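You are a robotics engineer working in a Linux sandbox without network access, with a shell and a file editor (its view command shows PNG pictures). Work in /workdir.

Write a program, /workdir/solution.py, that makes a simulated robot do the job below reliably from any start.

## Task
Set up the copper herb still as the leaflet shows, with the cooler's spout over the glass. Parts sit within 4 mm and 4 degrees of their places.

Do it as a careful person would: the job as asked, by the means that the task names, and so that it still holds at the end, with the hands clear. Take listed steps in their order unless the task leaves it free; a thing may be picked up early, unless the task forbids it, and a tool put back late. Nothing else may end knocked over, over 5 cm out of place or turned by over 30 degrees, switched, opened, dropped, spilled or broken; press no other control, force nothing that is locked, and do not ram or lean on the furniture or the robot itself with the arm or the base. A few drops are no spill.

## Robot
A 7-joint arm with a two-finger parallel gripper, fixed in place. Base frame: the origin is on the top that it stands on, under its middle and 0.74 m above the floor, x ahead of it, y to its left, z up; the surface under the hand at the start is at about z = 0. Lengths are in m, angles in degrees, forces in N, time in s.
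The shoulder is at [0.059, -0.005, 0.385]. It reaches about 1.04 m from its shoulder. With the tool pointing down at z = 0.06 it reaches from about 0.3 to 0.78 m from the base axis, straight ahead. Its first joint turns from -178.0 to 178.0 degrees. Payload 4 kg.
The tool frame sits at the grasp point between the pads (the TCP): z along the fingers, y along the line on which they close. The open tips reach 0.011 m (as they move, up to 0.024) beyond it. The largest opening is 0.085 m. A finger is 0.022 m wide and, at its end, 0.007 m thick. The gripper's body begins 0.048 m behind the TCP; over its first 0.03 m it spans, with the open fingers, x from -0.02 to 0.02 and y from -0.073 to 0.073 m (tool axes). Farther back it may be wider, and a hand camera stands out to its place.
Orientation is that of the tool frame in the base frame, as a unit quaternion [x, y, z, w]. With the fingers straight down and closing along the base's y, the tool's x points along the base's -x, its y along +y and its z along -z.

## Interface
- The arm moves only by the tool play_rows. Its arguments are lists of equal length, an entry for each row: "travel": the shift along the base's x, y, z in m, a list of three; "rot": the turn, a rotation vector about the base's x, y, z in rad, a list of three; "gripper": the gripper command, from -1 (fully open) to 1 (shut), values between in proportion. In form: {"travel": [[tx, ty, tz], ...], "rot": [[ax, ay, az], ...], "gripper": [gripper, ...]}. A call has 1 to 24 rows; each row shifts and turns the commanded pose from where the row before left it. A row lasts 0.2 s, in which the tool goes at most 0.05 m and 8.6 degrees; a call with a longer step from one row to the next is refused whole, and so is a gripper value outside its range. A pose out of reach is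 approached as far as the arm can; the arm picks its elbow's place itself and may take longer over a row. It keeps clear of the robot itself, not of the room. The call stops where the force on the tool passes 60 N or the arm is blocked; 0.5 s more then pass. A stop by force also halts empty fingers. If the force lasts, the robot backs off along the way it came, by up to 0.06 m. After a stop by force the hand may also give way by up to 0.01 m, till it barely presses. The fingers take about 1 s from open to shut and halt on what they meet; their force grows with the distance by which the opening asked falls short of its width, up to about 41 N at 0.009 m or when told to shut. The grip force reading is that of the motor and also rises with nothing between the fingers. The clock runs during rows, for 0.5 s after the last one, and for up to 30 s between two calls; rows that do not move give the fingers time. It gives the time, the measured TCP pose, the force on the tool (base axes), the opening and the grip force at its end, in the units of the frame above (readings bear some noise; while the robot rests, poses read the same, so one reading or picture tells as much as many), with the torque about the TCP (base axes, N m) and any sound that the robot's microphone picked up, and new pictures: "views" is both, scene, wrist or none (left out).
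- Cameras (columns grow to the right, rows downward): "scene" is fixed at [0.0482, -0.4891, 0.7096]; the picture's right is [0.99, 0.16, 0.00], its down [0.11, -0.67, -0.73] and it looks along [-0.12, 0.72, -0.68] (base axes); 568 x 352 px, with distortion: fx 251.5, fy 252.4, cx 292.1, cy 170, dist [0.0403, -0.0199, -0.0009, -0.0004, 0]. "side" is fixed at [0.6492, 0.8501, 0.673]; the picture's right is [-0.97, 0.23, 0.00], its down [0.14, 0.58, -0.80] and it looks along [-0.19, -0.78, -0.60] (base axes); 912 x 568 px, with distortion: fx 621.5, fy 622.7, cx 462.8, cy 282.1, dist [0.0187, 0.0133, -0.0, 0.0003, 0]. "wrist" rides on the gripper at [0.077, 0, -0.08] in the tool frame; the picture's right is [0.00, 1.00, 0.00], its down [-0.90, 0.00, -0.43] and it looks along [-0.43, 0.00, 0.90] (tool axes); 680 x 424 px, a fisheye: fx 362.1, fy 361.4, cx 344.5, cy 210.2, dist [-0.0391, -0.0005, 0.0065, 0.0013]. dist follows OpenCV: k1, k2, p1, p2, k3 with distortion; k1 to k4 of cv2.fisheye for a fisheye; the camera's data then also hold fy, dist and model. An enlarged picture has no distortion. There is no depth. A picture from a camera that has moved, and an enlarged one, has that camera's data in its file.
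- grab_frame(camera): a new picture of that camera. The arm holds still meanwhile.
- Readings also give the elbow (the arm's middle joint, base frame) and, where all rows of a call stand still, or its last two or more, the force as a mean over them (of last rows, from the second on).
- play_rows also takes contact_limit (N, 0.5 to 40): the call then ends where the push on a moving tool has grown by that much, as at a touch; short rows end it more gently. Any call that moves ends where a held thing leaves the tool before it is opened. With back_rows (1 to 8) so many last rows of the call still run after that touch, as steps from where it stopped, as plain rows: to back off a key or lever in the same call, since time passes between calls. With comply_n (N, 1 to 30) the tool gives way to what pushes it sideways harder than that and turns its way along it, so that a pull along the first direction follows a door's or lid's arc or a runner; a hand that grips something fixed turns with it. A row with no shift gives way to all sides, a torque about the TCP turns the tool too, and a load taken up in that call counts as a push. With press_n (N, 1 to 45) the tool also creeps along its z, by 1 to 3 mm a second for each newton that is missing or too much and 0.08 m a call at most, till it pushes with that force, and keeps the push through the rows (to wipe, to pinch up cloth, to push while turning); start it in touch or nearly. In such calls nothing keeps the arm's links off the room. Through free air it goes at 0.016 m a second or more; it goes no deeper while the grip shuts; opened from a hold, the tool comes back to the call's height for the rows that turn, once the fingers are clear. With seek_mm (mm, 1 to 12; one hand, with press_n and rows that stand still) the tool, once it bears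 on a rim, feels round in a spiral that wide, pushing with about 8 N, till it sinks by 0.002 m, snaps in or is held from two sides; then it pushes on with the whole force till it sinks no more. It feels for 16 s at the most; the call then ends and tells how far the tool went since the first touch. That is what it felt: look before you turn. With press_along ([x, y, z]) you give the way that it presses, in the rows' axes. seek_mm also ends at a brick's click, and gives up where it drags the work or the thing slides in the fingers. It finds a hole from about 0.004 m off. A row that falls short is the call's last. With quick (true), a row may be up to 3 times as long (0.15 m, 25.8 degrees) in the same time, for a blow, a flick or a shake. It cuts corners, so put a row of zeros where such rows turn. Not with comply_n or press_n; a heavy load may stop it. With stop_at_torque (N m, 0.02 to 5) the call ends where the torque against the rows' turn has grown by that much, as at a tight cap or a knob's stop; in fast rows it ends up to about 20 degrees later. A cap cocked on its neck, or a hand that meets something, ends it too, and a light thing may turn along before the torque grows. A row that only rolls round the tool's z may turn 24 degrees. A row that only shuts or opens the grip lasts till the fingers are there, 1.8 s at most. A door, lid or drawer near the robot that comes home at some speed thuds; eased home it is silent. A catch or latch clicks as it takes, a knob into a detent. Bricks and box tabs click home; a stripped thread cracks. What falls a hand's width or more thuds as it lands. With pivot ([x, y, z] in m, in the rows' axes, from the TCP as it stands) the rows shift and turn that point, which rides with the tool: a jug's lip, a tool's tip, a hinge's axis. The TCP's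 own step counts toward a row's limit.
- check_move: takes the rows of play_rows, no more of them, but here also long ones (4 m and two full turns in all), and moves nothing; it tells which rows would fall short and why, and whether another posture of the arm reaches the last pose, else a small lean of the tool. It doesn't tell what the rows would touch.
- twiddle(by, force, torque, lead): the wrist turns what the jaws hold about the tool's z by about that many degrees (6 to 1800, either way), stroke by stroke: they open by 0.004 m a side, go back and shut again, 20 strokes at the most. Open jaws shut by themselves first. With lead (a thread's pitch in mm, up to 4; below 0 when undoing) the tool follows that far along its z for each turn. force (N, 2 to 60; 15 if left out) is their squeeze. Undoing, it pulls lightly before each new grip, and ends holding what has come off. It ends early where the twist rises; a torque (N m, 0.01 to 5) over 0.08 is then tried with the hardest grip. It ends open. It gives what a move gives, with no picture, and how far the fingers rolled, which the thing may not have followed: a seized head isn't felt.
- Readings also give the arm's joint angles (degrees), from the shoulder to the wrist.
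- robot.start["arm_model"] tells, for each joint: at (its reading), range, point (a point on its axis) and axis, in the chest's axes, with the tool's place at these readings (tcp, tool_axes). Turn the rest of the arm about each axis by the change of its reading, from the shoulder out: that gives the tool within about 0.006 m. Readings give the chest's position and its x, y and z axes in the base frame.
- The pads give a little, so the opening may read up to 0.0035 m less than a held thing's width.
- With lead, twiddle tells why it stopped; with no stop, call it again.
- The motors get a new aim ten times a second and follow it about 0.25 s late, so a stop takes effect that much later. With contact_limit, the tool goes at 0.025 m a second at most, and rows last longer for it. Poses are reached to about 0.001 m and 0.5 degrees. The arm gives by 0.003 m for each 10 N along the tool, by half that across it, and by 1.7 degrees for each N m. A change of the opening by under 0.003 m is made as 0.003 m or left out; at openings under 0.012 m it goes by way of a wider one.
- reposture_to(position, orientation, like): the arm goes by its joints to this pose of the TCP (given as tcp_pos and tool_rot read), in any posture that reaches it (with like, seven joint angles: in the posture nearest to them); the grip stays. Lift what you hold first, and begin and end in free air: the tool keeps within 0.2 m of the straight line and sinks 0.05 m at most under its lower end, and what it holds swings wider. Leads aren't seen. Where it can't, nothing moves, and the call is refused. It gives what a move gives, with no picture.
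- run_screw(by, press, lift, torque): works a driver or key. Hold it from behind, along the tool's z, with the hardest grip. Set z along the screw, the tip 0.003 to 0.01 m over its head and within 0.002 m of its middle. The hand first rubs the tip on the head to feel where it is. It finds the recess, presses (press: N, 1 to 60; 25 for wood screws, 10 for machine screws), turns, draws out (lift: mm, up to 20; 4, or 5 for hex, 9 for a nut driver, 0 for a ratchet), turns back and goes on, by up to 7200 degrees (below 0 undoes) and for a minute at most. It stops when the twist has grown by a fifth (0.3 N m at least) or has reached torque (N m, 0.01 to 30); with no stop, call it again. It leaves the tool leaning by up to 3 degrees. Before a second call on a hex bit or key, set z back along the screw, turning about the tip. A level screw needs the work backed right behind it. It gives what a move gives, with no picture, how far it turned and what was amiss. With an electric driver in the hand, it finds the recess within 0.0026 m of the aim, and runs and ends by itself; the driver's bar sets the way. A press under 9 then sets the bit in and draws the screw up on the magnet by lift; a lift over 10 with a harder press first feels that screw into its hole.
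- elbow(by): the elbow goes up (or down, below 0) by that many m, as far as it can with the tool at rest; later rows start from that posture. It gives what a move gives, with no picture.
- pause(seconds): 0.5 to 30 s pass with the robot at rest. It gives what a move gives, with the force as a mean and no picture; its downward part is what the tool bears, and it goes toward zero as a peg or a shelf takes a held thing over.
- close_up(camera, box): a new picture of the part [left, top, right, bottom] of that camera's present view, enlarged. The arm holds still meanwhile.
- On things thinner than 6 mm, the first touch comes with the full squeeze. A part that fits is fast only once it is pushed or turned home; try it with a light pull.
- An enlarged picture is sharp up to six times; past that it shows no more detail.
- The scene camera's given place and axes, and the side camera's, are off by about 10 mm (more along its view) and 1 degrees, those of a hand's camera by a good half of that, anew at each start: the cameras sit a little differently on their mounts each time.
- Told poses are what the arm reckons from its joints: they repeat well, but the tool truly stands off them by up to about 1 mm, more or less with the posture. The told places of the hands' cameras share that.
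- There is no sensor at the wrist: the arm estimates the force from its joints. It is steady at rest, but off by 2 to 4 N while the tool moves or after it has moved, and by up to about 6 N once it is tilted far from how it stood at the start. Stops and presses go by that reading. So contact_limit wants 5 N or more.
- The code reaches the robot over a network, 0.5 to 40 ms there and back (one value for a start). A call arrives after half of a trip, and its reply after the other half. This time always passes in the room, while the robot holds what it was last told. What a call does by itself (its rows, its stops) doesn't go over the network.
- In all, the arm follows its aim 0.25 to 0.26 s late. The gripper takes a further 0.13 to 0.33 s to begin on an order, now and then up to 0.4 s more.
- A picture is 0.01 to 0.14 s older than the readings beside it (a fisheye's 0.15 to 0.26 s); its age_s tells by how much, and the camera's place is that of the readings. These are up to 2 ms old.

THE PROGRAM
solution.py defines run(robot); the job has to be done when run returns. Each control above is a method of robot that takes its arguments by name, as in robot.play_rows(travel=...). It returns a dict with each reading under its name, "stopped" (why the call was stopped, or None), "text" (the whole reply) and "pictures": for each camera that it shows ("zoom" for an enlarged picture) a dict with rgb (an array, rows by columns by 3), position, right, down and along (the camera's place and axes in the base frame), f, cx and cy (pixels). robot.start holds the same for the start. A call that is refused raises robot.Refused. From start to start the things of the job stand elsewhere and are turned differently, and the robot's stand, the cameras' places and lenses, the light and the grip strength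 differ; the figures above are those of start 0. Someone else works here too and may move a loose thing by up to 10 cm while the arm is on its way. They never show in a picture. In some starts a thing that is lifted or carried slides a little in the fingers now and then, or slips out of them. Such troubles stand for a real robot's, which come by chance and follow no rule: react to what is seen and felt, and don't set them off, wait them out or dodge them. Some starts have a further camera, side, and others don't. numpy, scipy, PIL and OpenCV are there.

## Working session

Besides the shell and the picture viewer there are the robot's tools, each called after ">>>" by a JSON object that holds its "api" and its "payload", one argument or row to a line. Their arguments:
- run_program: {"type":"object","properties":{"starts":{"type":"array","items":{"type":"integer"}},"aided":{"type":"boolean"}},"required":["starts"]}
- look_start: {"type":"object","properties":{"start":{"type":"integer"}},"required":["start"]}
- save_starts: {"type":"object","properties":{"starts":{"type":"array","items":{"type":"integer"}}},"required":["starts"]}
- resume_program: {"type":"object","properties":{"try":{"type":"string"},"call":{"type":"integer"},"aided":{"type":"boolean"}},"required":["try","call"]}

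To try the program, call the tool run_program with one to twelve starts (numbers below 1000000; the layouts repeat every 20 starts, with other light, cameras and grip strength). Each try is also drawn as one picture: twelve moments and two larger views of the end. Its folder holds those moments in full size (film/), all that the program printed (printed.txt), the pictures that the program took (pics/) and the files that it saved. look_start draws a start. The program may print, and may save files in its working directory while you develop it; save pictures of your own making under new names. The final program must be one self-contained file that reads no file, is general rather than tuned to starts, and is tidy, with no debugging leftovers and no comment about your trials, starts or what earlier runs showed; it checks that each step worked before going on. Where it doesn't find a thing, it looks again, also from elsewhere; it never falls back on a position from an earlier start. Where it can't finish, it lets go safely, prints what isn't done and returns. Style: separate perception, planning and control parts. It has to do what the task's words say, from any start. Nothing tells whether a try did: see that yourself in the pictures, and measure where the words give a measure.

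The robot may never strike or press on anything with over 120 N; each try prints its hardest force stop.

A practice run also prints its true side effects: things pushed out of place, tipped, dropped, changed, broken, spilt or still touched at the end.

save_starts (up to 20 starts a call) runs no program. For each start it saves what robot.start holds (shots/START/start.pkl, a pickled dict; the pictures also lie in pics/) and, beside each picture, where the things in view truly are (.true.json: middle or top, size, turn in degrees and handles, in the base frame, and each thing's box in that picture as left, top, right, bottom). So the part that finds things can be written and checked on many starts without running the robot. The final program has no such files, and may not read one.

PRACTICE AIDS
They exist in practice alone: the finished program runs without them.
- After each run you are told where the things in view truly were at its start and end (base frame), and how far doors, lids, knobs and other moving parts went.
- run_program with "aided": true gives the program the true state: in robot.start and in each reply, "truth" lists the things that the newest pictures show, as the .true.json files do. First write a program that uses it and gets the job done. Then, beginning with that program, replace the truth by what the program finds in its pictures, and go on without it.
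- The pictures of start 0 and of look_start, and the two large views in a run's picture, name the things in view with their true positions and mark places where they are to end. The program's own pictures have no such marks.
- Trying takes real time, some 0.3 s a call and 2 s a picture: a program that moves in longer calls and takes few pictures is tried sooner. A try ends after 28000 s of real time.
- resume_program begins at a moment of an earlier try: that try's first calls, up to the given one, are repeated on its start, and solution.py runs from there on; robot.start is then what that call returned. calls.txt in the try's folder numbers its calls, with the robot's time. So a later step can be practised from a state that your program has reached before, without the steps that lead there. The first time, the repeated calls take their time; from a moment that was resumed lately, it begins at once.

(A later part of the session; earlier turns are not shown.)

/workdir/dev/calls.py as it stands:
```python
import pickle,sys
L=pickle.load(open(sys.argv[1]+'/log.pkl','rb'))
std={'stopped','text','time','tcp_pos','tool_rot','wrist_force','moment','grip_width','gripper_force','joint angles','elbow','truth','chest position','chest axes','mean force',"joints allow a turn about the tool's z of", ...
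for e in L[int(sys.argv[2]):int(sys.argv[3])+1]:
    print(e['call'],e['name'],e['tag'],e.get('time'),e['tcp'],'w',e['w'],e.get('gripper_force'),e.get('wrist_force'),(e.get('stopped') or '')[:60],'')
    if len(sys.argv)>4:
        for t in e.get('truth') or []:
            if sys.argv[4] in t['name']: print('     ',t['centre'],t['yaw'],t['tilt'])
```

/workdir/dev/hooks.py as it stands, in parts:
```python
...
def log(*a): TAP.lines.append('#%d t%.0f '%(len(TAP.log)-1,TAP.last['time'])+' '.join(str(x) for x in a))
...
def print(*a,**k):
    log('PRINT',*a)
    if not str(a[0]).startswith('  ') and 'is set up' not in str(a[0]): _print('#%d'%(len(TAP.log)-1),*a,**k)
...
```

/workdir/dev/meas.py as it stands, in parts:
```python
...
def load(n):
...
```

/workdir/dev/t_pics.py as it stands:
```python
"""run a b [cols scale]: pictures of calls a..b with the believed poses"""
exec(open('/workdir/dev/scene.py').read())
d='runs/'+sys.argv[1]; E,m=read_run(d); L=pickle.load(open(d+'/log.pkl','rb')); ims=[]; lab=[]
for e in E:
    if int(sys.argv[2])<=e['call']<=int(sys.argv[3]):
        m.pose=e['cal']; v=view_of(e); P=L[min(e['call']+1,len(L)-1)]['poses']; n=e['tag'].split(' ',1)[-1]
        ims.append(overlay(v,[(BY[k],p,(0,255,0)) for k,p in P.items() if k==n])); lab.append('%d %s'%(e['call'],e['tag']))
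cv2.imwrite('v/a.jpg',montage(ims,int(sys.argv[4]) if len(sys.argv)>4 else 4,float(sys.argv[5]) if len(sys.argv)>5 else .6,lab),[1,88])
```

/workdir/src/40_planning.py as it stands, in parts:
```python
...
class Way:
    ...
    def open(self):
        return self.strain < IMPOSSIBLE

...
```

>>> {"api": "run_program", "payload": {
  "starts": [20,21,22,23,24,29],
  "aided": true
}}

```text
start 20: the program ran to its end; ended at 1150 s after 521 calls; force stops 0; side effects: none; picture: runs/028_start20/film.png
truly, at the start (base frame, m): still base middle [0.355, 0.136, 0.058], turned 127.0 degrees; spirit burner middle [0.512, 0.245, 0.02], turned -6.0 degrees; iron pot stand middle [0.684, 0.347, 0.029], turned -154.0 degrees; copper still pot middle [0.68, 0.142, 0.047], turned -151.0 degrees; herb basket middle [0.811, 0.286, 0.022], turned -132.0 degrees; copper onion dome middle [0.153, -0.149, 0.044], turned 145.0 degrees; liqueur glass middle [0.231, -0.259, 0.034], turned 147.0 degrees; copper cooler middle [0.391, -0.158, 0.053], turned -104.0 degrees; swan neck pipe middle [0.546, -0.008, 0.074], turned -136.0 degrees
truly, at the end (base frame, m): still base middle [0.355, 0.136, 0.058], turned 127.0 degrees; spirit burner middle [0.409, 0.064, 0.035], turned -29.0 degrees; iron pot stand middle [0.41, 0.064, 0.044], turned -136.0 degrees; copper still pot middle [0.41, 0.063, 0.113], turned -166.0 degrees; herb basket middle [0.409, 0.062, 0.154], turned 24.0 degrees; copper onion dome middle [0.409, 0.063, 0.21], turned -95.0 degrees; liqueur glass middle [0.288, 0.225, 0.049], turned -101.0 degrees; copper cooler middle [0.322, 0.191, 0.153], turned 109.0 degrees; swan neck pipe middle [0.369, 0.118, 0.249], turned 126.0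 degrees; pipe rest middle [0.546, -0.008, 0.04], turned -136.0 degrees
#92 Setback: the glass slipped out of the fingers.
#160 Setback: the pot stand slipped out of the fingers.
#253 Setback: the herb basket slipped out of the fingers.
#363 Setback: the cooler slipped out of the fingers.

start 21: the program ran to its end; ended at 1030 s after 486 calls; force stops 0; side effects: none; picture: runs/028_start21/film.png
truly, at the start (base frame, m): still base middle [0.299, 0.001, 0.058], turned 60.0 degrees; spirit burner middle [0.554, 0.139, 0.02], turned 75.0 degrees; iron pot stand middle [0.611, 0.263, 0.029], turned -143.0 degrees; copper still pot middle [0.536, -0.019, 0.047], turned -136.0 degrees; herb basket middle [0.632, 0.075, 0.022], turned -156.0 degrees; copper onion dome middle [0.051, -0.191, 0.044], turned 127.0 degrees; liqueur glass middle [0.07, -0.302, 0.034], turned -25.0 degrees; copper cooler middle [0.261, -0.303, 0.053], turned -10.0 degrees; swan neck pipe middle [0.383, -0.192, 0.074], turned -165.0 degrees; lid middle [0.332, -0.587, 0.167], turned -135.0 degrees; leaflet middle [0.578, -0.338, 0.133], turned -140.0 degrees; glass storage jar middle [0.332, -0.587, 0.082], turned -135.0 degrees; pipe rest middle [0.383, -0.192, 0.04], turned -165.0 degrees; lid middle [0.24, -0.707, 0.246], turned -125.0 degrees; funnel middle [0.17, -0.552, 0.063], turned -115.0 degrees; liqueur bottle middle [0.24, -0.707, 0.127], turned -125.0 degrees
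truly, at the end (base frame, m): still base middle [0.299, 0.001, 0.058], turned 60.0 degrees; spirit burner middle [0.254, -0.077, 0.035], turned -60.0 degrees; iron pot stand middle [0.254, -0.076, 0.044], turned -129.0 degrees; copper still pot middle [0.253, -0.076, 0.113], turned 119.0 degrees; herb basket middle [0.253, -0.076, 0.154], turned -39.0 degrees; copper onion dome middle [0.253, -0.077, 0.21], turned -160.0 degrees; liqueur glass middle [0.357, 0.098, 0.049], turned 92.0 degrees; copper cooler middle [0.332, 0.057, 0.153], turned 60.0 degrees; swan neck pipe middle [0.287, -0.02, 0.249], turned 59.0 degrees; pipe rest middle [0.383, -0.192, 0.04], turned -165.0 degrees; leaflet middle [0.578, -0.338, 0.133], turned -140.0 degrees
#94 Setback: the glass slipped out of the fingers.
#163 Setback: the pot stand slipped out of the fingers.
#255 Setback: the herb basket slipped out of the fingers.
#355 Setback: the cooler slipped out of the fingers.

start 22: the program ran to its end; ended at 2082 s after 843 calls; force stops 0; side effects: al dome on the floor; picture: runs/028_start22/film.png
truly, at the start (base frame, m): still base middle [0.162, -0.462, 0.058], turned -1.0 degrees; spirit burner middle [0.203, -0.046, 0.02], turned 12.0 degrees; iron pot stand middle [0.161, -0.232, 0.029], turned -23.0 degrees; copper still pot middle [0.378, -0.146, 0.047], turned 4.0 degrees; herb basket middle [0.392, 0.017, 0.022], turned 71.0 degrees; copper onion dome middle [0.155, -0.705, 0.044], turned 13.0 degrees; liqueur glass middle [0.315, -0.673, 0.034], turned 113.0 degrees; copper cooler middle [0.157, -0.581, 0.053], turned 172.0 degrees; swan neck pipe middle [0.426, -0.385, 0.074], turned -89.0 degrees; leaflet middle [0.605, -0.419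, 0.133], turned -81.0 degrees; pipe rest middle [0.426, -0.385, 0.04], turned -89.0 degrees
truly, at the end (base frame, m): still base middle [0.162, -0.462, 0.058], turned -1.0 degrees; spirit burner middle [0.072, -0.46, 0.035], turned -13.0 degrees; iron pot stand middle [0.072, -0.46, 0.044], turned 40.0 degrees; copper still pot middle [0.073, -0.46, 0.113], turned -52.0 degrees; herb basket middle [0.074, -0.46, 0.154], turned 132.0 degrees; copper onion dome middle [-0.013, -0.715, -0.709], turned -37.0 degrees; liqueur glass middle [0.274, -0.465, 0.049], turned 164.0 degrees; copper cooler middle [0.029, -0.709, 0.021], turned -67.0 degrees; swan neck pipe middle [0.426, -0.385, 0.074], turned -89.0 degrees; pipe rest middle [0.426, -0.385, 0.04], turned -89.0 degrees
#59 Setback: the spirit burner is not where it should be.
#91 Setback: the spirit burner slipped out of the fingers.
#162 Setback: the glass slipped out of the fingers.
#308 Setback: the pot stand slipped out of the fingers.
#404 Setback: the herb basket slipped out of the fingers.
#498 Setback: the cooler slipped out of the fingers.
#540 The dome seems to be out of place.
#767 Setback: the dome is not to be found.
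#790 Setback: the arm finds no safe way to move the dome.
#800 Setback: the arm finds no safe way to move the dome.
#809 Setback: the arm finds no safe way to move the dome.
#819 Setback: the arm finds no safe way to move the dome.
#832 Setback: the arm finds no safe way to move the dome.
#843 Setback: the arm finds no safe way to move the dome.
#843 Not in place: dome, cooler, pipe

start 23: the program ran to its end; ended at 954 s after 467 calls; force stops 0; side effects: none; picture: runs/028_start23/film.png
truly, at the start (base frame, m): still base middle [0.429, -0.228, 0.058], turned 35.0 degrees; spirit burner middle [0.431, -0.008, 0.02], turned -43.0 degrees; iron pot stand middle [0.317, 0.062, 0.029], turned 100.0 degrees; copper still pot middle [0.532, 0.072, 0.047], turned -55.0 degrees; herb basket middle [0.366, 0.2, 0.022], turned 147.0 degrees; copper onion dome middle [0.748, -0.403, 0.044], turned -125.0 degrees; liqueur glass middle [0.58, -0.282, 0.034], turned -156.0 degrees; copper cooler middle [0.758, -0.225, 0.053], turned -92.0 degrees; swan neck pipe middle [0.644, -0.098, 0.074], turned -60.0 degrees; wicker basket middle [0.46, 0.403, 0.065], turned -43.0 degrees; leaflet middle [0.809, 0.087, 0.133], turned -50.0 degrees; pipe rest middle [0.644, -0.098, 0.04], turned -60.0 degrees; ball of twine middle [0.24, 0.297, 0.035], turned -45.0 degrees
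truly, at the end (base frame, m): still base middle [0.429, -0.228, 0.058], turned 35.0 degrees; spirit burner middle [0.355, -0.279, 0.035], turned -82.0 degrees; iron pot stand middle [0.355, -0.28, 0.044], turned 140.0 degrees; copper still pot middle [0.354, -0.28, 0.113], turned -10.0 degrees; herb basket middle [0.354, -0.28, 0.154], turned -158.0 degrees; copper onion dome middle [0.355, -0.28, 0.21], turned 159.0 degrees; liqueur glass middle [0.52, -0.163, 0.049], turned -122.0 degrees; copper cooler middle [0.482, -0.19, 0.153], turned 35.0 degrees; swan neck pipe middle [0.41, -0.241, 0.249], turned 35.0 degrees
#85 Setback: the glass slipped out of the fingers.
#163 Setback: the pot stand slipped out of the fingers.
#257 Setback: the herb basket slipped out of the fingers.
#351 Setback: the cooler slipped out of the fingers.

start 24: the program ran to its end; ended at 1325 s after 519 calls; force stops 0; side effects: none; picture: runs/028_start24/film.png
truly, at the start (base frame, m): still base middle [0.464, 0.184, 0.058], turned 39.0 degrees; spirit burner middle [0.663, 0.203, 0.02], turned -30.0 degrees; iron pot stand middle [0.797, 0.429, 0.029], turned 139.0 degrees; copper still pot middle [0.75, 0.135, 0.047], turned -132.0 degrees; herb basket middle [0.699, 0.341, 0.022], turned -19.0 degrees; copper onion dome middle [0.298, -0.137, 0.044], turned -101.0 degrees; liqueur glass middle [0.366, -0.023, 0.034], turned 10.0 degrees; copper cooler middle [0.471, -0.151, 0.053], turned 170.0 degrees; swan neck pipe middle [0.577, 0.013, 0.074], turned -150.0 degrees; pipe rest middle [0.577, 0.013, 0.04], turned -150.0 degrees; leaflet middle [0.756, -0.129, 0.133], turned -136.0 degrees
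truly, at the end (base frame, m): still base middle [0.464, 0.184, 0.058], turned 39.0 degrees; spirit burner middle [0.394, 0.127, 0.035], turned -97.0 degrees; iron pot stand middle [0.394, 0.127, 0.044], turned 83.0 degrees; copper still pot middle [0.393, 0.127, 0.113], turned -158.0 degrees; herb basket middle [0.393, 0.127, 0.154], turned -2.0 degrees; copper onion dome middle [0.393, 0.127, 0.21], turned -56.0 degrees; liqueur glass middle [0.551, 0.255, 0.049], turned -9.0 degrees; copper cooler middle [0.492, 0.149, 0.064], turned 1.0 degrees; swan neck pipe middle [0.577, 0.013, 0.074], turned -150.0 degrees; pipe rest middle [0.577, 0.013, 0.04], turned -150.0 degrees; leaflet middle [0.756, -0.129, 0.133], turned -136.0 degrees; funnel middle [0.382, -0.339, 0.063], turned -115.0 degrees; lid middle [0.544, -0.375, 0.167], turned -135.0 degrees; glass storage jar middle [0.544, -0.375, 0.082], turned -135.0 degrees
#91 Setback: the glass slipped out of the fingers.
#160 Setback: the pot stand slipped out of the fingers.
#233 Setback: the pot is not where it should be.
#298 Setback: the herb basket slipped out of the fingers.
#394 Setback: the cooler slipped out of the fingers.
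#449 Setback: the arm finds no safe way to move the cooler.
#458 Setback: the arm finds no safe way to move the cooler.
#468 Setback: the arm finds no safe way to move the cooler.
#478 Setback: the arm finds no safe way to move the cooler.
#488 Setback: the arm finds no safe way to move the cooler.
#499 Setback: the arm finds no safe way to move the cooler.
#509 Setback: the arm finds no safe way to move the cooler.
#519 Setback: the arm finds no safe way to move the cooler.
#519 Not in place: cooler, pipe

start 29: the program ran to its end; ended at 1224 s after 575 calls; force stops 0; side effects: none; picture: runs/028_start29/film.png
truly, at the start (base frame, m): still base middle [0.339, 0.139, 0.058], turned 150.0 degrees; spirit burner middle [0.423, 0.269, 0.02], turned 4.0 degrees; iron pot stand middle [0.742, 0.22, 0.029], turned -133.0 degrees; copper still pot middle [0.614, 0.136, 0.047], turned -158.0 degrees; herb basket middle [0.645, 0.346, 0.022], turned -139.0 degrees; copper onion dome middle [0.199, -0.04, 0.044], turned 126.0 degrees; liqueur glass middle [0.285, -0.261, 0.034], turned 61.0 degrees; copper cooler middle [0.342, -0.136, 0.053], turned 133.0 degrees; swan neck pipe middle [0.5, -0.028, 0.074], turned -123.0 degrees; pipe rest middle [0.5, -0.028, 0.04], turned -123.0 degrees; leaflet middle [0.642, -0.146, 0.133], turned -136.0 degrees
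truly, at the end (base frame, m): still base middle [0.339, 0.139, 0.058], turned 150.0 degrees; spirit burner middle [0.416, 0.093, 0.035], turned -11.0 degrees; iron pot stand middle [0.416, 0.093, 0.044], turned -139.0 degrees; copper still pot middle [0.415, 0.094, 0.113], turned -158.0 degrees; herb basket middle [0.414, 0.094, 0.154], turned -122.0 degrees; copper onion dome middle [0.415, 0.093, 0.21], turned -144.0 degrees; liqueur glass middle [0.241, 0.195, 0.049], turned 24.0 degrees; copper cooler middle [0.282, 0.172, 0.153], turned 150.0 degrees; swan neck pipe middle [0.357, 0.127, 0.249], turned 149.0 degrees
#93 Setback: the glass slipped out of the fingers.
#152 Setback: the glass is not where it should be.
#228 Setback: the pot stand slipped out of the fingers.
#322 Setback: the herb basket slipped out of the fingers.
#408 Setback: the cooler is not where it should be.
#441 Setback: the cooler slipped out of the fingers.
```

```bash
cd /workdir; awk -F'[# ]' '$2>=355' runs/028_start20/log.txt | grep -v 'hand kept' | cut -c1-190 | head -50
```

```text
#355 t742 shut cooler e0.54 c1.00 n332 lean 0.0 err [ 0.2 -0.4  0.7] yaw 0.3 tilt 0
#357 t748 INJECT cooler [279.1 -42.7  45. ]
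#363 t762 PRINT Setback: the cooler slipped out of the fingers.
#377 t794 PRINT       cooler 66 [(0.36, 0.45, 0.97, 90), (0.34, 0.45, 0.97, 90), (0.32, 0.45, 0.96, 90), (0.23, 0.33, 0.97, 90), (0.22, 0.34, 0.97, 90)]
#377 t794 cand cooler e0.45 c0.97 n722 lean 90.0 err [-0.5 -0.5 -0.9] yaw -0.2 tilt 90
#388 t828 found cooler e0.46 c0.96 n762 lean 89.3 err [-0.7  0.   0.9] yaw 0.2 tilt 90
#398 t851 review dome e0.59 c0.86 n707 lean 0.2 err [ 0.3 -0.9  0.7] yaw 0.0 tilt 0 change [-0.3 -0.5  0.5] [-0.   0.2  0. ]
#398 t851 review herb basket e0.53 c0.79 n80 lean 1.0 err [0.8 0.1 0.3] yaw 0.0 tilt 0 change [0.2 0.7 0.2] [0.9 0.4 0. ]
#398 t851 review pot e0.67 c0.94 n732 lean 0.0 err [-0.6 -0.7  0.3] yaw 0.0 tilt 0 change [-0.2  0.1  0. ] [-0. -0.  0.]
#398 t851 review pot stand e0.40 c0.96 n600 lean 0.8 err [-0.3 -0.6  1.2] yaw 0.0 tilt 0 change [-0.4  0.6  0.9] [ 0.6 -0.5 -0. ]
#398 t851 review glass e0.32 c0.72 n551 lean 0.1 err [-0.6 -0.2  0.3] yaw 0.0 tilt 0 change [ 0.4 -0.9  0.3] [ 0.1  0.1 -0. ]
#398 t851 review spirit burner e0.00 c0.00 n0 lean 0.0 err [-0.7  0.1  0.1] yaw 0.0 tilt 0 change [ 0. -0. -0.] [0. 0. 0.]
#398 t851 review still base e0.43 c0.98 n1704 lean 0.0 err [ 0.3 -0.1 -0. ] yaw -0.2 tilt 0 change [-0.1  0.  -0. ] [0.  0.  0.1]
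#398 t851 tight cooler 27.9
#409 t900 plan cooler cost 42.7 depth 0 lean 89>90 tool 46>47
#414 t941 hover cooler e0.41 c0.99 n241 lean 89.3 err [-1.8  0.4  0.5] yaw 0.8 tilt 90
#417 t946 open cooler e0.60 c1.00 n106 lean 89.3 err [-2.1  1.   0.7] yaw -0.4 tilt 90
#420 t950 shut cooler e0.64 c1.00 n102 lean 89.3 err [-2.2  1.2  0.8] yaw -0.8 tilt 90
#426 t967 above cooler e0.68 c1.00 n100 lean 90.2 err [-1.2 -2.8 -0. ] yaw -1.2 tilt 91 change [-0.1  0.1  0.1] [ 0.1 -0.1 -0.4]
#428 t968 under still base e0.80 c0.77 n106 lean 0.0 err [-2.2 -1.4 -0. ] yaw -0.3 tilt 0 change [ 0.3  2.8 -0. ] [ 0.  0. -0.]
#430 t972 touch cooler [-0.1 -0.1  0.3] [ 0.  -1.2  2.1] True
#434 t978 done cooler e0.21 c0.96 n238 lean 90.0 err [-1.4 -4.   8.1] yaw -4.7 tilt 90
#434 t978 plan cooler cost 5.8 depth 0 lean 90>0 tool 39>54
#441 t994 hover cooler e0.47 c0.91 n425 lean 90.0 err [ 1.7 -1.1  7.7] yaw 0.3 tilt 90
#444 t999 open cooler e0.42 c0.86 n251 lean 90.0 err [ 1.4 -1.1  7.5] yaw 0.5 tilt 90
#447 t1002 shut cooler e0.40 c0.84 n212 lean 90.0 err [ 1.2 -0.7  7.4] yaw -0.1 tilt 90
#452 t1012 above cooler e0.41 c1.00 n211 lean 0.3 err [ 3.7 -6.2  0.6] yaw 23.2 tilt 0 change [ 0. -0. -0.] [-0.1 -0.  -0. ]
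#454 t1013 under still base e0.55 c0.49 n36 lean 0.0 err [ 0.4 -1.  -0. ] yaw -0.2 tilt 0 change [-0.9  0.5 -0. ] [0. 0. 0.]
#456 t1017 touch cooler [0.3 0.9 0.7] [ 1.   0.9 -1.5] True
#460 t1023 done cooler e0.47 c1.00 n388 lean 0.0 err [ 2.3 -4.3  0. ] yaw 17.6 tilt 0
#460 t1023 plan cooler cost 0.6 depth 16 lean 0>0 tool 12>12
#465 t1036 hover cooler e0.47 c0.83 n406 lean 0.0 err [ 3.2 -6.1  0.1] yaw 17.1 tilt 0
#468 t1042 open cooler e0.49 c0.89 n362 lean 0.0 err [ 3.  -6.   0.6] yaw 18.2 tilt 0
#471 t1044 shut cooler e0.46 c0.93 n280 lean 0.0 err [ 3.  -6.   0.7] yaw 18.4 tilt 0
#475 t1052 above cooler e0.48 c0.89 n279 lean 0.1 err [-5.8 -3.2  0.6] yaw 17.8 tilt 0 change [-0.   0.1 -0. ] [0.2 0.1 0. ]
#477 t1053 under still base e0.46 c0.86 n426 lean 0.0 err [-0.1  0.8 -0. ] yaw -0.3 tilt 0 change [ 0.8 -0.2 -0. ] [0. 0. 0.]
#479 t1058 touch cooler [ 0.  -0.5  0.4] [ 0.8  0.4 -2.6] True
#483 t1065 done cooler e0.51 c0.83 n365 lean 0.0 err [-6.4 -3.4  0.5] yaw 20.7 tilt 0
#483 t1065 plan pipe cost 8.8 depth 12 lean 0>0 tool 2>2
#490 t1092 hover pipe e0.58 c0.90 n197 lean 0.0 err [0.6 0.  0. ] yaw 0.1 tilt 0
#493 t1097 open pipe e0.58 c0.97 n175 lean 0.0 err [ 1.2 -0.2  0.2] yaw 0.0 tilt 0
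#496 t1100 shut pipe e0.59 c0.96 n113 lean 0.0 err [ 0.9 -1.   0.5] yaw 0.2 tilt 0
#501 t1113 above pipe e0.48 c0.86 n114 lean 0.3 err [ 0.1 -0.4  0.7] yaw 0.1 tilt 0 change [0. 0. 0.] [-0.  -0.   0.1]
#503 t1115 under still base e0.80 c1.00 n95 lean 0.0 err [-0.3 -0.4 -0. ] yaw -0.3 tilt 0 change [ 0.   0.6 -0. ] [ 0.  0. -0.]
#505 t1121 touch pipe [0.2 0.9 0. ] [ 1.1 -0.5  0.6] True
#509 t1126 done pipe e0.51 c0.93 n194 lean 0.0 err [ 0.3 -0.9 -0.1] yaw 0.1 tilt 0
#521 t1150 review pipe e0.68 c1.00 n511 lean 0.3 err [-0.  -0.7  0.9] yaw 0.4 tilt 0 change [0.4 0.1 0.9] [-0.3 -0.1  0.2]
#521 t1150 review cooler e0.47 c0.91 n919 lean 0.1 err [-6.  -3.3  0.3] yaw 18.9 tilt 0 change [-0.2 -0.4 -0.2] [ 0.   0.1 -1.7]
#521 t1150 review dome e0.62 c0.87 n544 lean 0.1 err [-0.5 -0.5  0.4] yaw 0.0 tilt 0 change [0.9 0.7 0.2] [0.  0.1 0. ]
#521 t1150 review herb basket e0.55 c0.56 n126 lean 1.1 err [0.8 0.4 0. ] yaw 0.0 tilt 0 change [-0.1  0.5 -0.1] [1.1 0.5 0. ]
```

```bash
cd /workdir && awk -F'[# ]' '$2>=478 && $2<=560' runs/028_start22/log.txt | grep -v 'hand kept' | cut -c1-170 | head -30; echo; awk -F'[# ]' '$2>=385 && $2<=450' runs/028_start24/log.txt | grep -v 'hand kept' | cut -c1-170 | head -20
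```

```text
#482 t1072 hover cooler e0.50 c0.84 n405 lean 0.0 err [0.1 0.6 0.1] yaw -0.4 tilt 0
#485 t1078 open cooler e0.54 c0.88 n372 lean 0.0 err [-0.2  0.3  0.7] yaw -0.4 tilt 0
#488 t1081 shut cooler e0.53 c0.89 n287 lean 0.0 err [-0.7  0.4  0.8] yaw -0.1 tilt 0
#491 t1089 INJECT cooler [ 199.9 -493.1  133.1]
#498 t1105 PRINT Setback: the cooler slipped out of the fingers.
#511 t1130 PRINT       cooler 66 [(0.31, 0.46, 0.95, 90), (0.29, 0.45, 0.95, 90), (0.28, 0.46, 0.95, 90), (0.2, 0.3, 0.96, 90), (0.2, 0.31, 0.96, 90)]
#511 t1130 cand cooler e0.46 c0.94 n308 lean 90.0 err [-0.9  0.5 -0.6] yaw -0.1 tilt 90
#530 t1184 found cooler e0.49 c0.91 n842 lean 89.8 err [-0.1  1.4  1. ] yaw -0.3 tilt 90
#540 t1202 review dome e0.05 c0.01 n706 lean 1.8 err [ 84.1 252.7 920.9] yaw 0.0 tilt 120 change [1.5 2.8 1.8] [1.6 0.8 0. ]
#540 t1202 PRINT The dome seems to be out of place.
#540 t1202 review herb basket e0.57 c0.67 n773 lean 0.2 err [-0.8  0.3  0.5] yaw 0.0 tilt 0 change [-0.1  0.8  0.2] [-0.2  0.   0. ]
#540 t1202 review pot e0.61 c1.00 n699 lean 0.3 err [-0.1  0.5  0.2] yaw 0.0 tilt 0 change [-1.2  0.7 -0. ] [-0.2  0.1  0. ]
#540 t1202 review pot stand e0.41 c0.97 n532 lean 0.5 err [-0.   1.1  1.4] yaw 0.0 tilt 0 change [-0.3  0.6  1.1] [-0.5  0.2  0. ]
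#540 t1202 review glass e0.31 c0.67 n568 lean 0.9 err [0.3 0.4 0.4] yaw 0.0 tilt 0 change [0.2 0.3 0.4] [ 0.8 -0.1  0. ]
#540 t1202 review spirit burner e0.00 c0.00 n0 lean 0.0 err [-0.2  0.6  0.1] yaw 0.0 tilt 0 change [-0. -0.  0.] [0. 0. 0.]
#540 t1202 review still base e0.44 c0.99 n1589 lean 0.0 err [0.  0.7 0. ] yaw -0.4 tilt 0 change [0.1 0.3 0. ] [ 0.  0. -0.]
#558 t1242 PRINT       dome 100 [(0.06, 0.11, 0.03, 127), (0.05, 0.2, 0.22, 120), (0.05, 0.12, 0.36, 28), (0.05, 0.09, 0.01, 149), (0.05, 0.11, 0.79, 33)]
#558 t1242 cand dome e0.12 c0.36 n654 lean 28.5 err [111.6 281.  846.8] yaw 0.0 tilt 120

#385 t814 shut cooler e0.54 c0.75 n302 lean 0.0 err [ 0.  -0.2  0.6] yaw -0.2 tilt 0
#388 t823 INJECT cooler [526.1 107.2  99.7]
#394 t838 PRINT Setback: the cooler slipped out of the fingers.
#413 t879 PRINT       cooler 100 [(0.32, 0.48, 0.97, 88), (0.31, 0.48, 0.97, 88), (0.24, 0.35, 0.97, 92), (0.22, 0.36, 0.97, 91), (0.21, 0.36, 0.97, 91)]
#413 t879 cand cooler e0.48 c0.97 n683 lean 88.1 err [-0.8  0.3 -1. ] yaw -6.6 tilt 89
#428 t927 found cooler e0.44 c0.94 n805 lean 89.3 err [-0.6  0.3  0.5] yaw 0.1 tilt 89
#438 t944 review dome e0.65 c0.83 n635 lean 0.1 err [-0.4 -0.2  0.5] yaw 0.0 tilt 0 change [-2.2  1.2  0.4] [0.1 0.  0. ]
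#438 t944 review herb basket e0.60 c0.85 n103 lean 2.0 err [-0.3  0.2  0.8] yaw 0.0 tilt 0 change [-1.   2.6  0.6] [-0.4 -1.9  0. ]
#438 t944 review pot e0.68 c0.98 n689 lean 0.2 err [ 0.  -0.1  0. ] yaw 0.0 tilt 0 change [ 0.6  2.1 -0.2] [-0.2  0.1 -0. ]
#438 t944 review pot stand e0.42 c0.95 n609 lean 0.2 err [-0.  -0.1  0.6] yaw 0.0 tilt 0 change [-0.1  0.5  0.2] [-0.   0.2  0. ]
#438 t944 review glass e0.29 c0.86 n650 lean 0.9 err [ 0.1  0.6 -0.1] yaw 0.0 tilt 0 change [-0.6 -0.6 -0.2] [-0.8  0.3  0. ]
#438 t944 review spirit burner e0.00 c0.00 n0 lean 0.0 err [0.  0.1 0.1] yaw 0.0 tilt 0 change [-0. -0.  0.] [0. 0. 0.]
#438 t944 review still base e0.47 c0.96 n1709 lean 0.0 err [-0.1 -0.3  0. ] yaw 0.2 tilt 0 change [-0.3  0.2  0. ] [ 0.  0. -0.]
#438 t944 tight cooler None
#449 t994 PRINT Setback: the arm finds no safe way to move the cooler.
#449 t994 tight cooler None
```

```bash
cd /workdir && python dev/calls.py runs/028_start22 486 512 | cut -c1-170; python - <<'EOF'
import pickle
L=pickle.load(open('runs/028_start22/log.pkl','rb')); last=None
for e in L[478:545]:
    for t in e.get('truth') or []:
        if t['name'] in('copper onion dome',):
            c=[round(x,3) for x in t['centre']]
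            if c!=last: print(e['call'],e['name'],c,t['tilt']); last=c
EOF
python dev/t_pics.py 028_start22 478 513 4 .6; cp v/a.jpg v/b.jpg; python dev/t_pics.py 028_start24 395 440 4 .6
```

```text
486 play_rows open cooler 1080.3 [0.1759, -0.5849, 0.0718] w 0.0572 42.4 [0.6, -1.4, 3.1]  
487 pause shut cooler 1081.3 [0.1759, -0.5849, 0.0718] w 0.0572 42.9 [0.5, -1.7, 3.1]  
488 close_up shut cooler None [0.1759, -0.5849, 0.0718] w 0.0572 None None  
489 play_rows shut cooler 1082.8 [0.1753, -0.5853, 0.0966] w 0.0572 43.1 [-0.2, -1.7, -2.3]  
490 play_rows shut cooler 1088.2 [0.1998, -0.5031, 0.2039] w 0.0572 42.8 [-0.7, -1.5, -1.9]  
491 play_rows shut cooler 1089.4 [0.2014, -0.4925, 0.2041] w 0.0572 43.1 [-0.6, -1.3, -2.6]  
492 play_rows shut cooler 1090.7 [0.2016, -0.4929, 0.2043] w 0.07 0.3 [-0.5, -1.4, 0.4]  
493 play_rows shut cooler 1092.9 [0.2038, -0.4954, 0.2131] w 0.0396 42.2 [0.3, -1.4, 12.9]  
494 pause shut cooler 1095.5 [0.2037, -0.4954, 0.2131] w 0.0392 41.5 [0.4, -1.5, 12.8]  
495 play_rows shut cooler 1096.6 [0.2035, -0.4961, 0.2125] w 0.0292 0.1 [-1.3, -0.2, 0.4] stopped in row 2: the force on the tool changed by as much a 
496 play_rows shut cooler 1098.1 [0.2042, -0.4957, 0.2126] w 0.0744 0.0 [-0.8, -0.6, -0.2]  
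497 play_rows shut cooler 1101.9 [0.2208, -0.4928, 0.292] w 0.0744 0.1 [-0.1, -0.9, 0.1]  
498 pause shut cooler 1105.4 [0.2204, -0.4928, 0.2917] w 0.0744 0.1 [-0.1, -1.0, -0.1]  
499 play_rows search cooler 1108.4 [0.2293, -0.52, 0.2607] w 0.0748 0.1 [-0.1, -0.2, 0.6]  
500 pause search cooler 1109.4 [0.2289, -0.5195, 0.2603] w 0.0744 0.1 [0.1, -0.3, -0.1]  
501 grab_frame search cooler None [0.2289, -0.5195, 0.2603] w 0.0744 None None  
502 play_rows search cooler 1114.9 [0.0487, -0.5537, 0.2988] w 0.0744 0.0 [-0.2, 0.2, 1.9]  
503 pause search cooler 1115.9 [0.0484, -0.5535, 0.2984] w 0.0744 0.1 [-0.3, 0.3, 1.8]  
504 grab_frame search cooler None [0.0484, -0.5535, 0.2984] w 0.0744 None None  
505 play_rows search cooler 1121.6 [0.2861, -0.5101, 0.3294] w 0.0744 0.2 [-0.6, -0.7, 0.6]  
506 play_rows search cooler 1123.3 [0.3146, -0.497, 0.2354] w 0.0748 0.0 [-0.1, -1.0, 2.1]  
507 pause search cooler 1124.4 [0.3144, -0.4967, 0.2355] w 0.0744 0.1 [-0.2, -1.0, 1.5]  
508 grab_frame search cooler None [0.3144, -0.4967, 0.2355] w 0.0744 None None  
509 play_rows search cooler 1129.2 [0.1461, -0.5948, 0.2353] w 0.0748 0.0 [0.5, 0.2, 0.6]  
510 pause search cooler 1130.3 [0.1463, -0.5944, 0.2346] w 0.0744 0.1 [0.3, -0.1, 0.8]  
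511 grab_frame search cooler None [0.1463, -0.5944, 0.2346] w 0.0744 None None  
512 play_rows near cooler 1139.2 [0.1137, -0.4967, 0.4206] w 0.0744 0.0 [0.2, -0.5, -2.3]  
478 play_rows [0.072, -0.46, 0.21] 0
494 pause [-0.056, -0.607, -0.67] 102
495 play_rows [-0.038, -0.67, -0.709] 120
496 play_rows [-0.02, -0.71, -0.709] 120
497 play_rows [-0.013, -0.715, -0.709] 120
```

View /workdir/v/b.jpg

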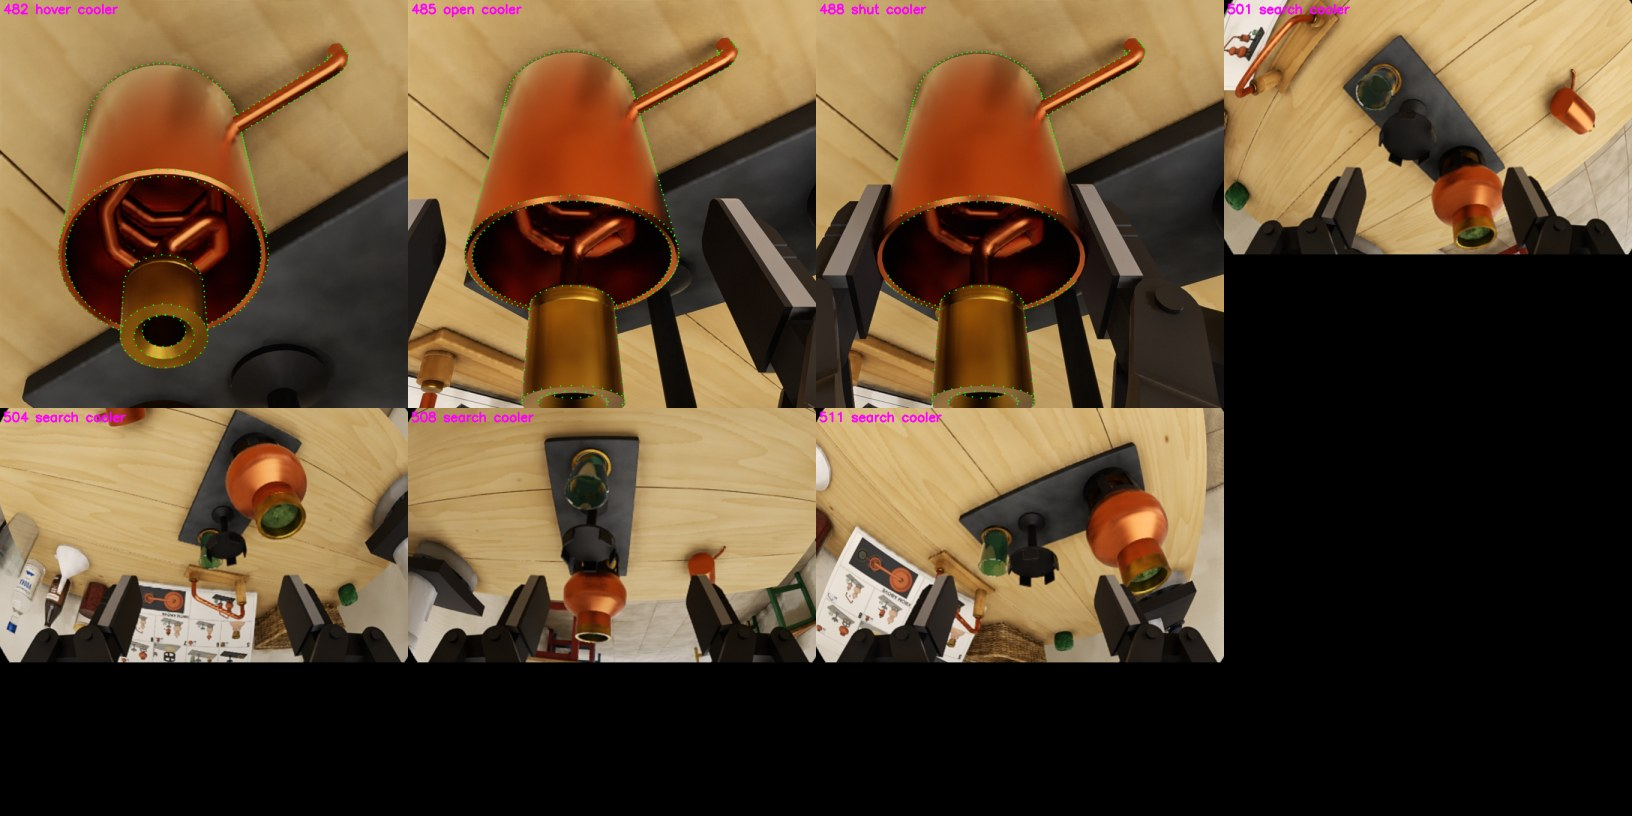

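View /workdir/v/a.jpg

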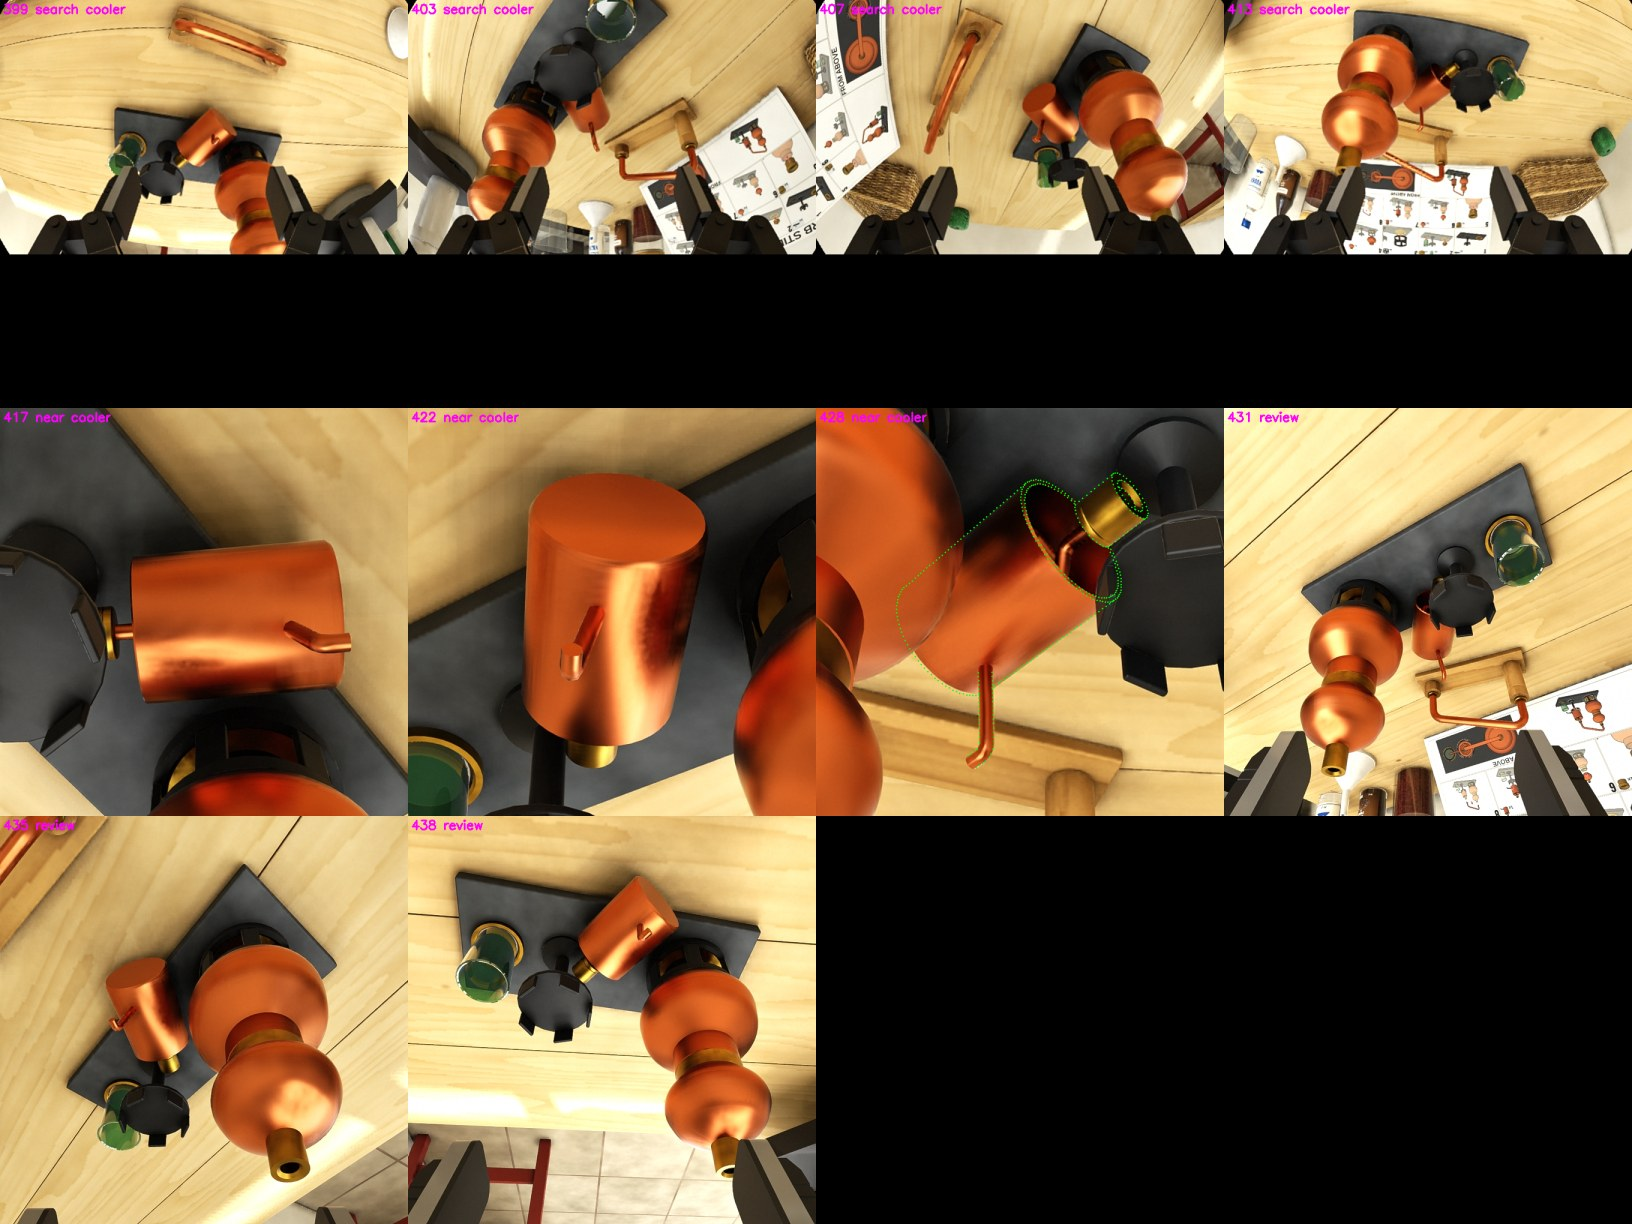

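```bash
cd /workdir && cat src/10_geometry.py | sed -n 60,250p
```

```text
def shifted(pose, shift):
    return pose_of(pose[:3, 3] + shift, pose[:3, :3])


def turned(pose, rotvec, pivot):
    rotation = turn(rotvec)
    return pose_of(pivot + rotation @ (pose[:3, 3] - pivot), rotation @ pose[:3, :3])


def yaw_of(pose):
    return np.arctan2(pose[1, 0], pose[0, 0])


def lean_of(pose):
    return np.arccos(np.clip(pose[2, 2], -1, 1))


def heading(angle):
    return np.array([np.cos(angle), np.sin(angle), 0.0])


def gap_between(a, b):
    """Distance and angle between two poses."""
    return np.linalg.norm(a[:3, 3] - b[:3, 3]), np.linalg.norm(rotvec_of(a[:3, :3] @ b[:3, :3].T))


# ======================================================================================
# Shapes: solids that know their inside, their surface and their outline from any eye
# ======================================================================================

def ring_points(radius, z, spacing):
    """Points on a circle about the z axis, and their outward directions."""
    count = max(12, int(2 * np.pi * radius / spacing))
    angle = (np.arange(count) + 0.5) * 2 * np.pi / count
    out = np.column_stack([np.cos(angle), np.sin(angle), np.zeros(count)])
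    return radius * out + z * EZ, out


def line_points(a, b, spacing):
    count = max(1, int(round(np.linalg.norm(b - a) / spacing)))
    return a + np.outer((np.arange(count) + 0.5) / count, b - a)


class Lathe:
    """A solid of revolution. The profile (r, z in mm) runs anticlockwise round its section."""
    CELL = 0.25 * MM

    def __init__(self, profile, at=(0, 0, 0), creases=(), sides=True, clear=False):
        self.profile = np.array(profile, float) * MM
        self.at = np.array(at, float) * MM
        self.creases, self.sides, self.clear = creases, sides, clear
        self.low, (radius, high) = self.profile[:, 1].min(), self.profile.max(axis=0)
        self.centre = self.at + EZ * (self.low + high) / 2
        self.bound = np.hypot(radius, (high - self.low) / 2)
        cells = (self.profile - (0, self.low)) / self.CELL
        self.section = np.zeros((int(cells[:, 1].max()) + 4, int(cells[:, 0].max()) + 3), np.uint8)
        cv2.fillPoly(self.section, [np.round(cells + (0, 1)).astype(np.int32)], 1)
        step = np.roll(self.profile, -1, axis=0) - self.profile
        self.normals = unit(np.column_stack([step[:, 1], -step[:, 0]]))

    def inside(self, points):
        p = points - self.at
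        rows, columns = self.section.shape
        column = np.minimum(np.hypot(p[..., 0], p[..., 1]) / self.CELL + 0.5, columns - 1)
        row = np.clip((p[..., 2] - self.low) / self.CELL + 1.5, 0, rows - 1)
        return self.section[row.astype(int), column.astype(int)] > 0

    def surface(self, spacing):
        rings = []
        for a, b in zip(self.profile, np.roll(self.profile, -1, axis=0)):
            for r, z in np.vstack([a, line_points(a, b, spacing)]):
                rings.append(ring_points(r, z, spacing)[0])
        return np.vstack(rings) + self.at

    def outline(self, eye, spacing):
        """Yields (points, tangents, outward normals) of the edges that an eye might see."""
        eye = eye - self.at
        for i, (r, z) in enumerate(self.profile):
            if r == 0:
                continue
            points, out = ring_points(r, z, spacing)
            before, after = (n[0] * out + n[1] * EZ for n in self.normals[[i - 1, i]])
            front_before, front_after = (np.sum(n * (eye - points), axis=1) > 0 for n in (before, after))
            keep = front_before | front_after if i in self.creases else front_before != front_after
            keep |= self.clear and i in self.creases
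            yield points[keep] + self.at, np.cross(EZ, out[keep]), unit(before + after)[keep]
        if not self.sides:
            return
        bearing, offset = np.arctan2(eye[1], eye[0]), np.hypot(eye[0], eye[1])
        for a, b, n in zip(self.profile, np.roll(self.profile, -1, axis=0), self.normals):
            facing = n[0] * a[0] + n[1] * (a[1] - eye[2])
            if n[0] <= 0 or abs(facing) >= n[0] * offset or np.linalg.norm(b - a) < 2 * MM:
                continue
            for sign in (-1, 1):
                out = heading(bearing + sign * np.arccos(facing / (n[0] * offset)))
                start, end = a[0] * out + a[1] * EZ, b[0] * out + b[1] * EZ
                points = line_points(start, end, spacing)
                ones = np.ones((len(points), 1))
                yield points + self.at, ones * unit(end - start), ones * (n[0] * out + n[1] * EZ)


class Tube:
    """A round bar along a path (mm)."""
    clear = False

    def __init__(self, path, radius):
        self.path, self.radius = np.array(path, float) * MM, radius * MM
        self.centre = (self.path.min(axis=0) + self.path.max(axis=0)) / 2
        self.bound = np.linalg.norm(self.path - self.centre, axis=1).max() + self.radius

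    def inside(self, points):
        hit = np.zeros(points.shape[:-1], bool)
        for a, b in zip(self.path, self.path[1:]):
            share = np.clip((points - a) @ (b - a) / np.sum((b - a) ** 2), 0, 1)
            hit |= np.sum((points - a - share[..., None] * (b - a)) ** 2, axis=-1) < self.radius ** 2
        return hit

    def surface(self, spacing):
        axis = np.vstack([line_points(a, b, spacing) for a, b in zip(self.path, self.path[1:])])
        return np.vstack([axis + self.radius * out for out in np.vstack([np.eye(3), -np.eye(3)])])

    def outline(self, eye, spacing):
        for a, b in zip(self.path, self.path[1:]):
            axis, along = line_points(a, b, spacing), unit(b - a)
            across = (eye - axis) - np.outer((eye - axis) @ along, along)
            sine = np.minimum(self.radius / np.linalg.norm(across, axis=1, keepdims=True), 1)
            keep = np.abs(unit(eye - axis) @ along) < 0.96
            for sign in (-1, 1):
                out = sine * unit(across) + sign * np.sqrt(1 - sine ** 2) * np.cross(along, unit(across))
                yield (axis + self.radius * out)[keep], np.tile(along, (keep.sum(), 1)), out[keep]
        for before, bend, after in zip(self.path, self.path[1:], self.path[2:]):
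            sight = unit(eye - bend)
            first = unit(np.cross(sight, after - before))
            out = ring_points(self.radius, 0, spacing)[1][:, :2] @ np.array([first, np.cross(sight, first)])
            out = out[(out @ (bend - before) > 0) & (out @ (bend - after) > 0)]
            yield bend + self.radius * out, np.cross(sight, out), out


class Block:
    """A box between two corners (mm), turned by yaw (degrees) about an upright axis at a place."""
    clear = False

    def __init__(self, low, high, yaw=0.0, at=(0, 0, 0), edges=True):
        low, high = np.array(low, float) * MM, np.array(high, float) * MM
        self.axes, self.edges = turn(yaw * DEG * EZ), edges
        self.centre, self.half = self.axes @ (low + high) / 2 + np.array(at) * MM, np.abs(high - low) / 2
        self.bound = np.linalg.norm(self.half)

    def inside(self, points):
        return np.all(np.abs((points - self.centre) @ self.axes) < self.half, axis=-1)

    def surface(self, spacing):
        ticks = [np.linspace(-h, h, int(np.ceil(2 * h / spacing)) + 1) for h in self.half]
        grid = np.stack(np.meshgrid(*ticks), axis=-1).reshape(-1, 3)
        return grid[np.any(np.abs(grid) > self.half - 1e-9, axis=1)] @ self.axes.T + self.centre

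    def outline(self, eye, spacing):
        if not self.edges:
            return
        for k, s, t in itertools.product(range(3), (-1, 1), (-1, 1)):
            i, j = (k + 1) % 3, (k + 2) % 3
            first, second, along = s * self.axes[:, i], t * self.axes[:, j], self.axes[:, k]
            middle = self.centre + first * self.half[i] + second * self.half[j]
            if (first @ (eye - middle) > 0) != (second @ (eye - middle) > 0):
                points = line_points(middle - along * self.half[k], middle + along * self.half[k], spacing)
                ones = np.ones((len(points), 1))
                yield points, ones * along, ones * unit(first + second)


def hidden(points, eye, bodies):
    """Which points are hidden from the eye by the bodies, a list of (solids, pose)."""
    blocked = np.zeros(len(points), bool)
    for solids, pose in bodies:
        start, local_eye = apply(inverse(pose), points), apply(inverse(pose), eye)
        ray, length = unit(local_eye - start), np.linalg.norm(local_eye - start, axis=1)
        for solid in solids:
            nearest = np.sum((solid.centre - start) * ray, axis=1)
            chord = solid.bound ** 2 - np.sum((solid.centre - start) ** 2, axis=1) + nearest ** 2
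            half = np.sqrt(np.maximum(chord, 0))
            near, far = np.maximum(nearest - half, 0), np.minimum(nearest + half, length)
            test = np.flatnonzero((chord > 0) & (near < far) & ~blocked)
            if solid.clear or not len(test):
                continue
            steps = np.linspace(0, 1, int(np.clip(solid.bound / (0.7 * MM), 12, 90)))
            depth = near[test, None] + np.outer(far[test] - near[test], steps)
            blocked[test] = solid.inside(start[test, None] + depth[..., None] * ray[test, None]).any(axis=1)
    return blocked
```

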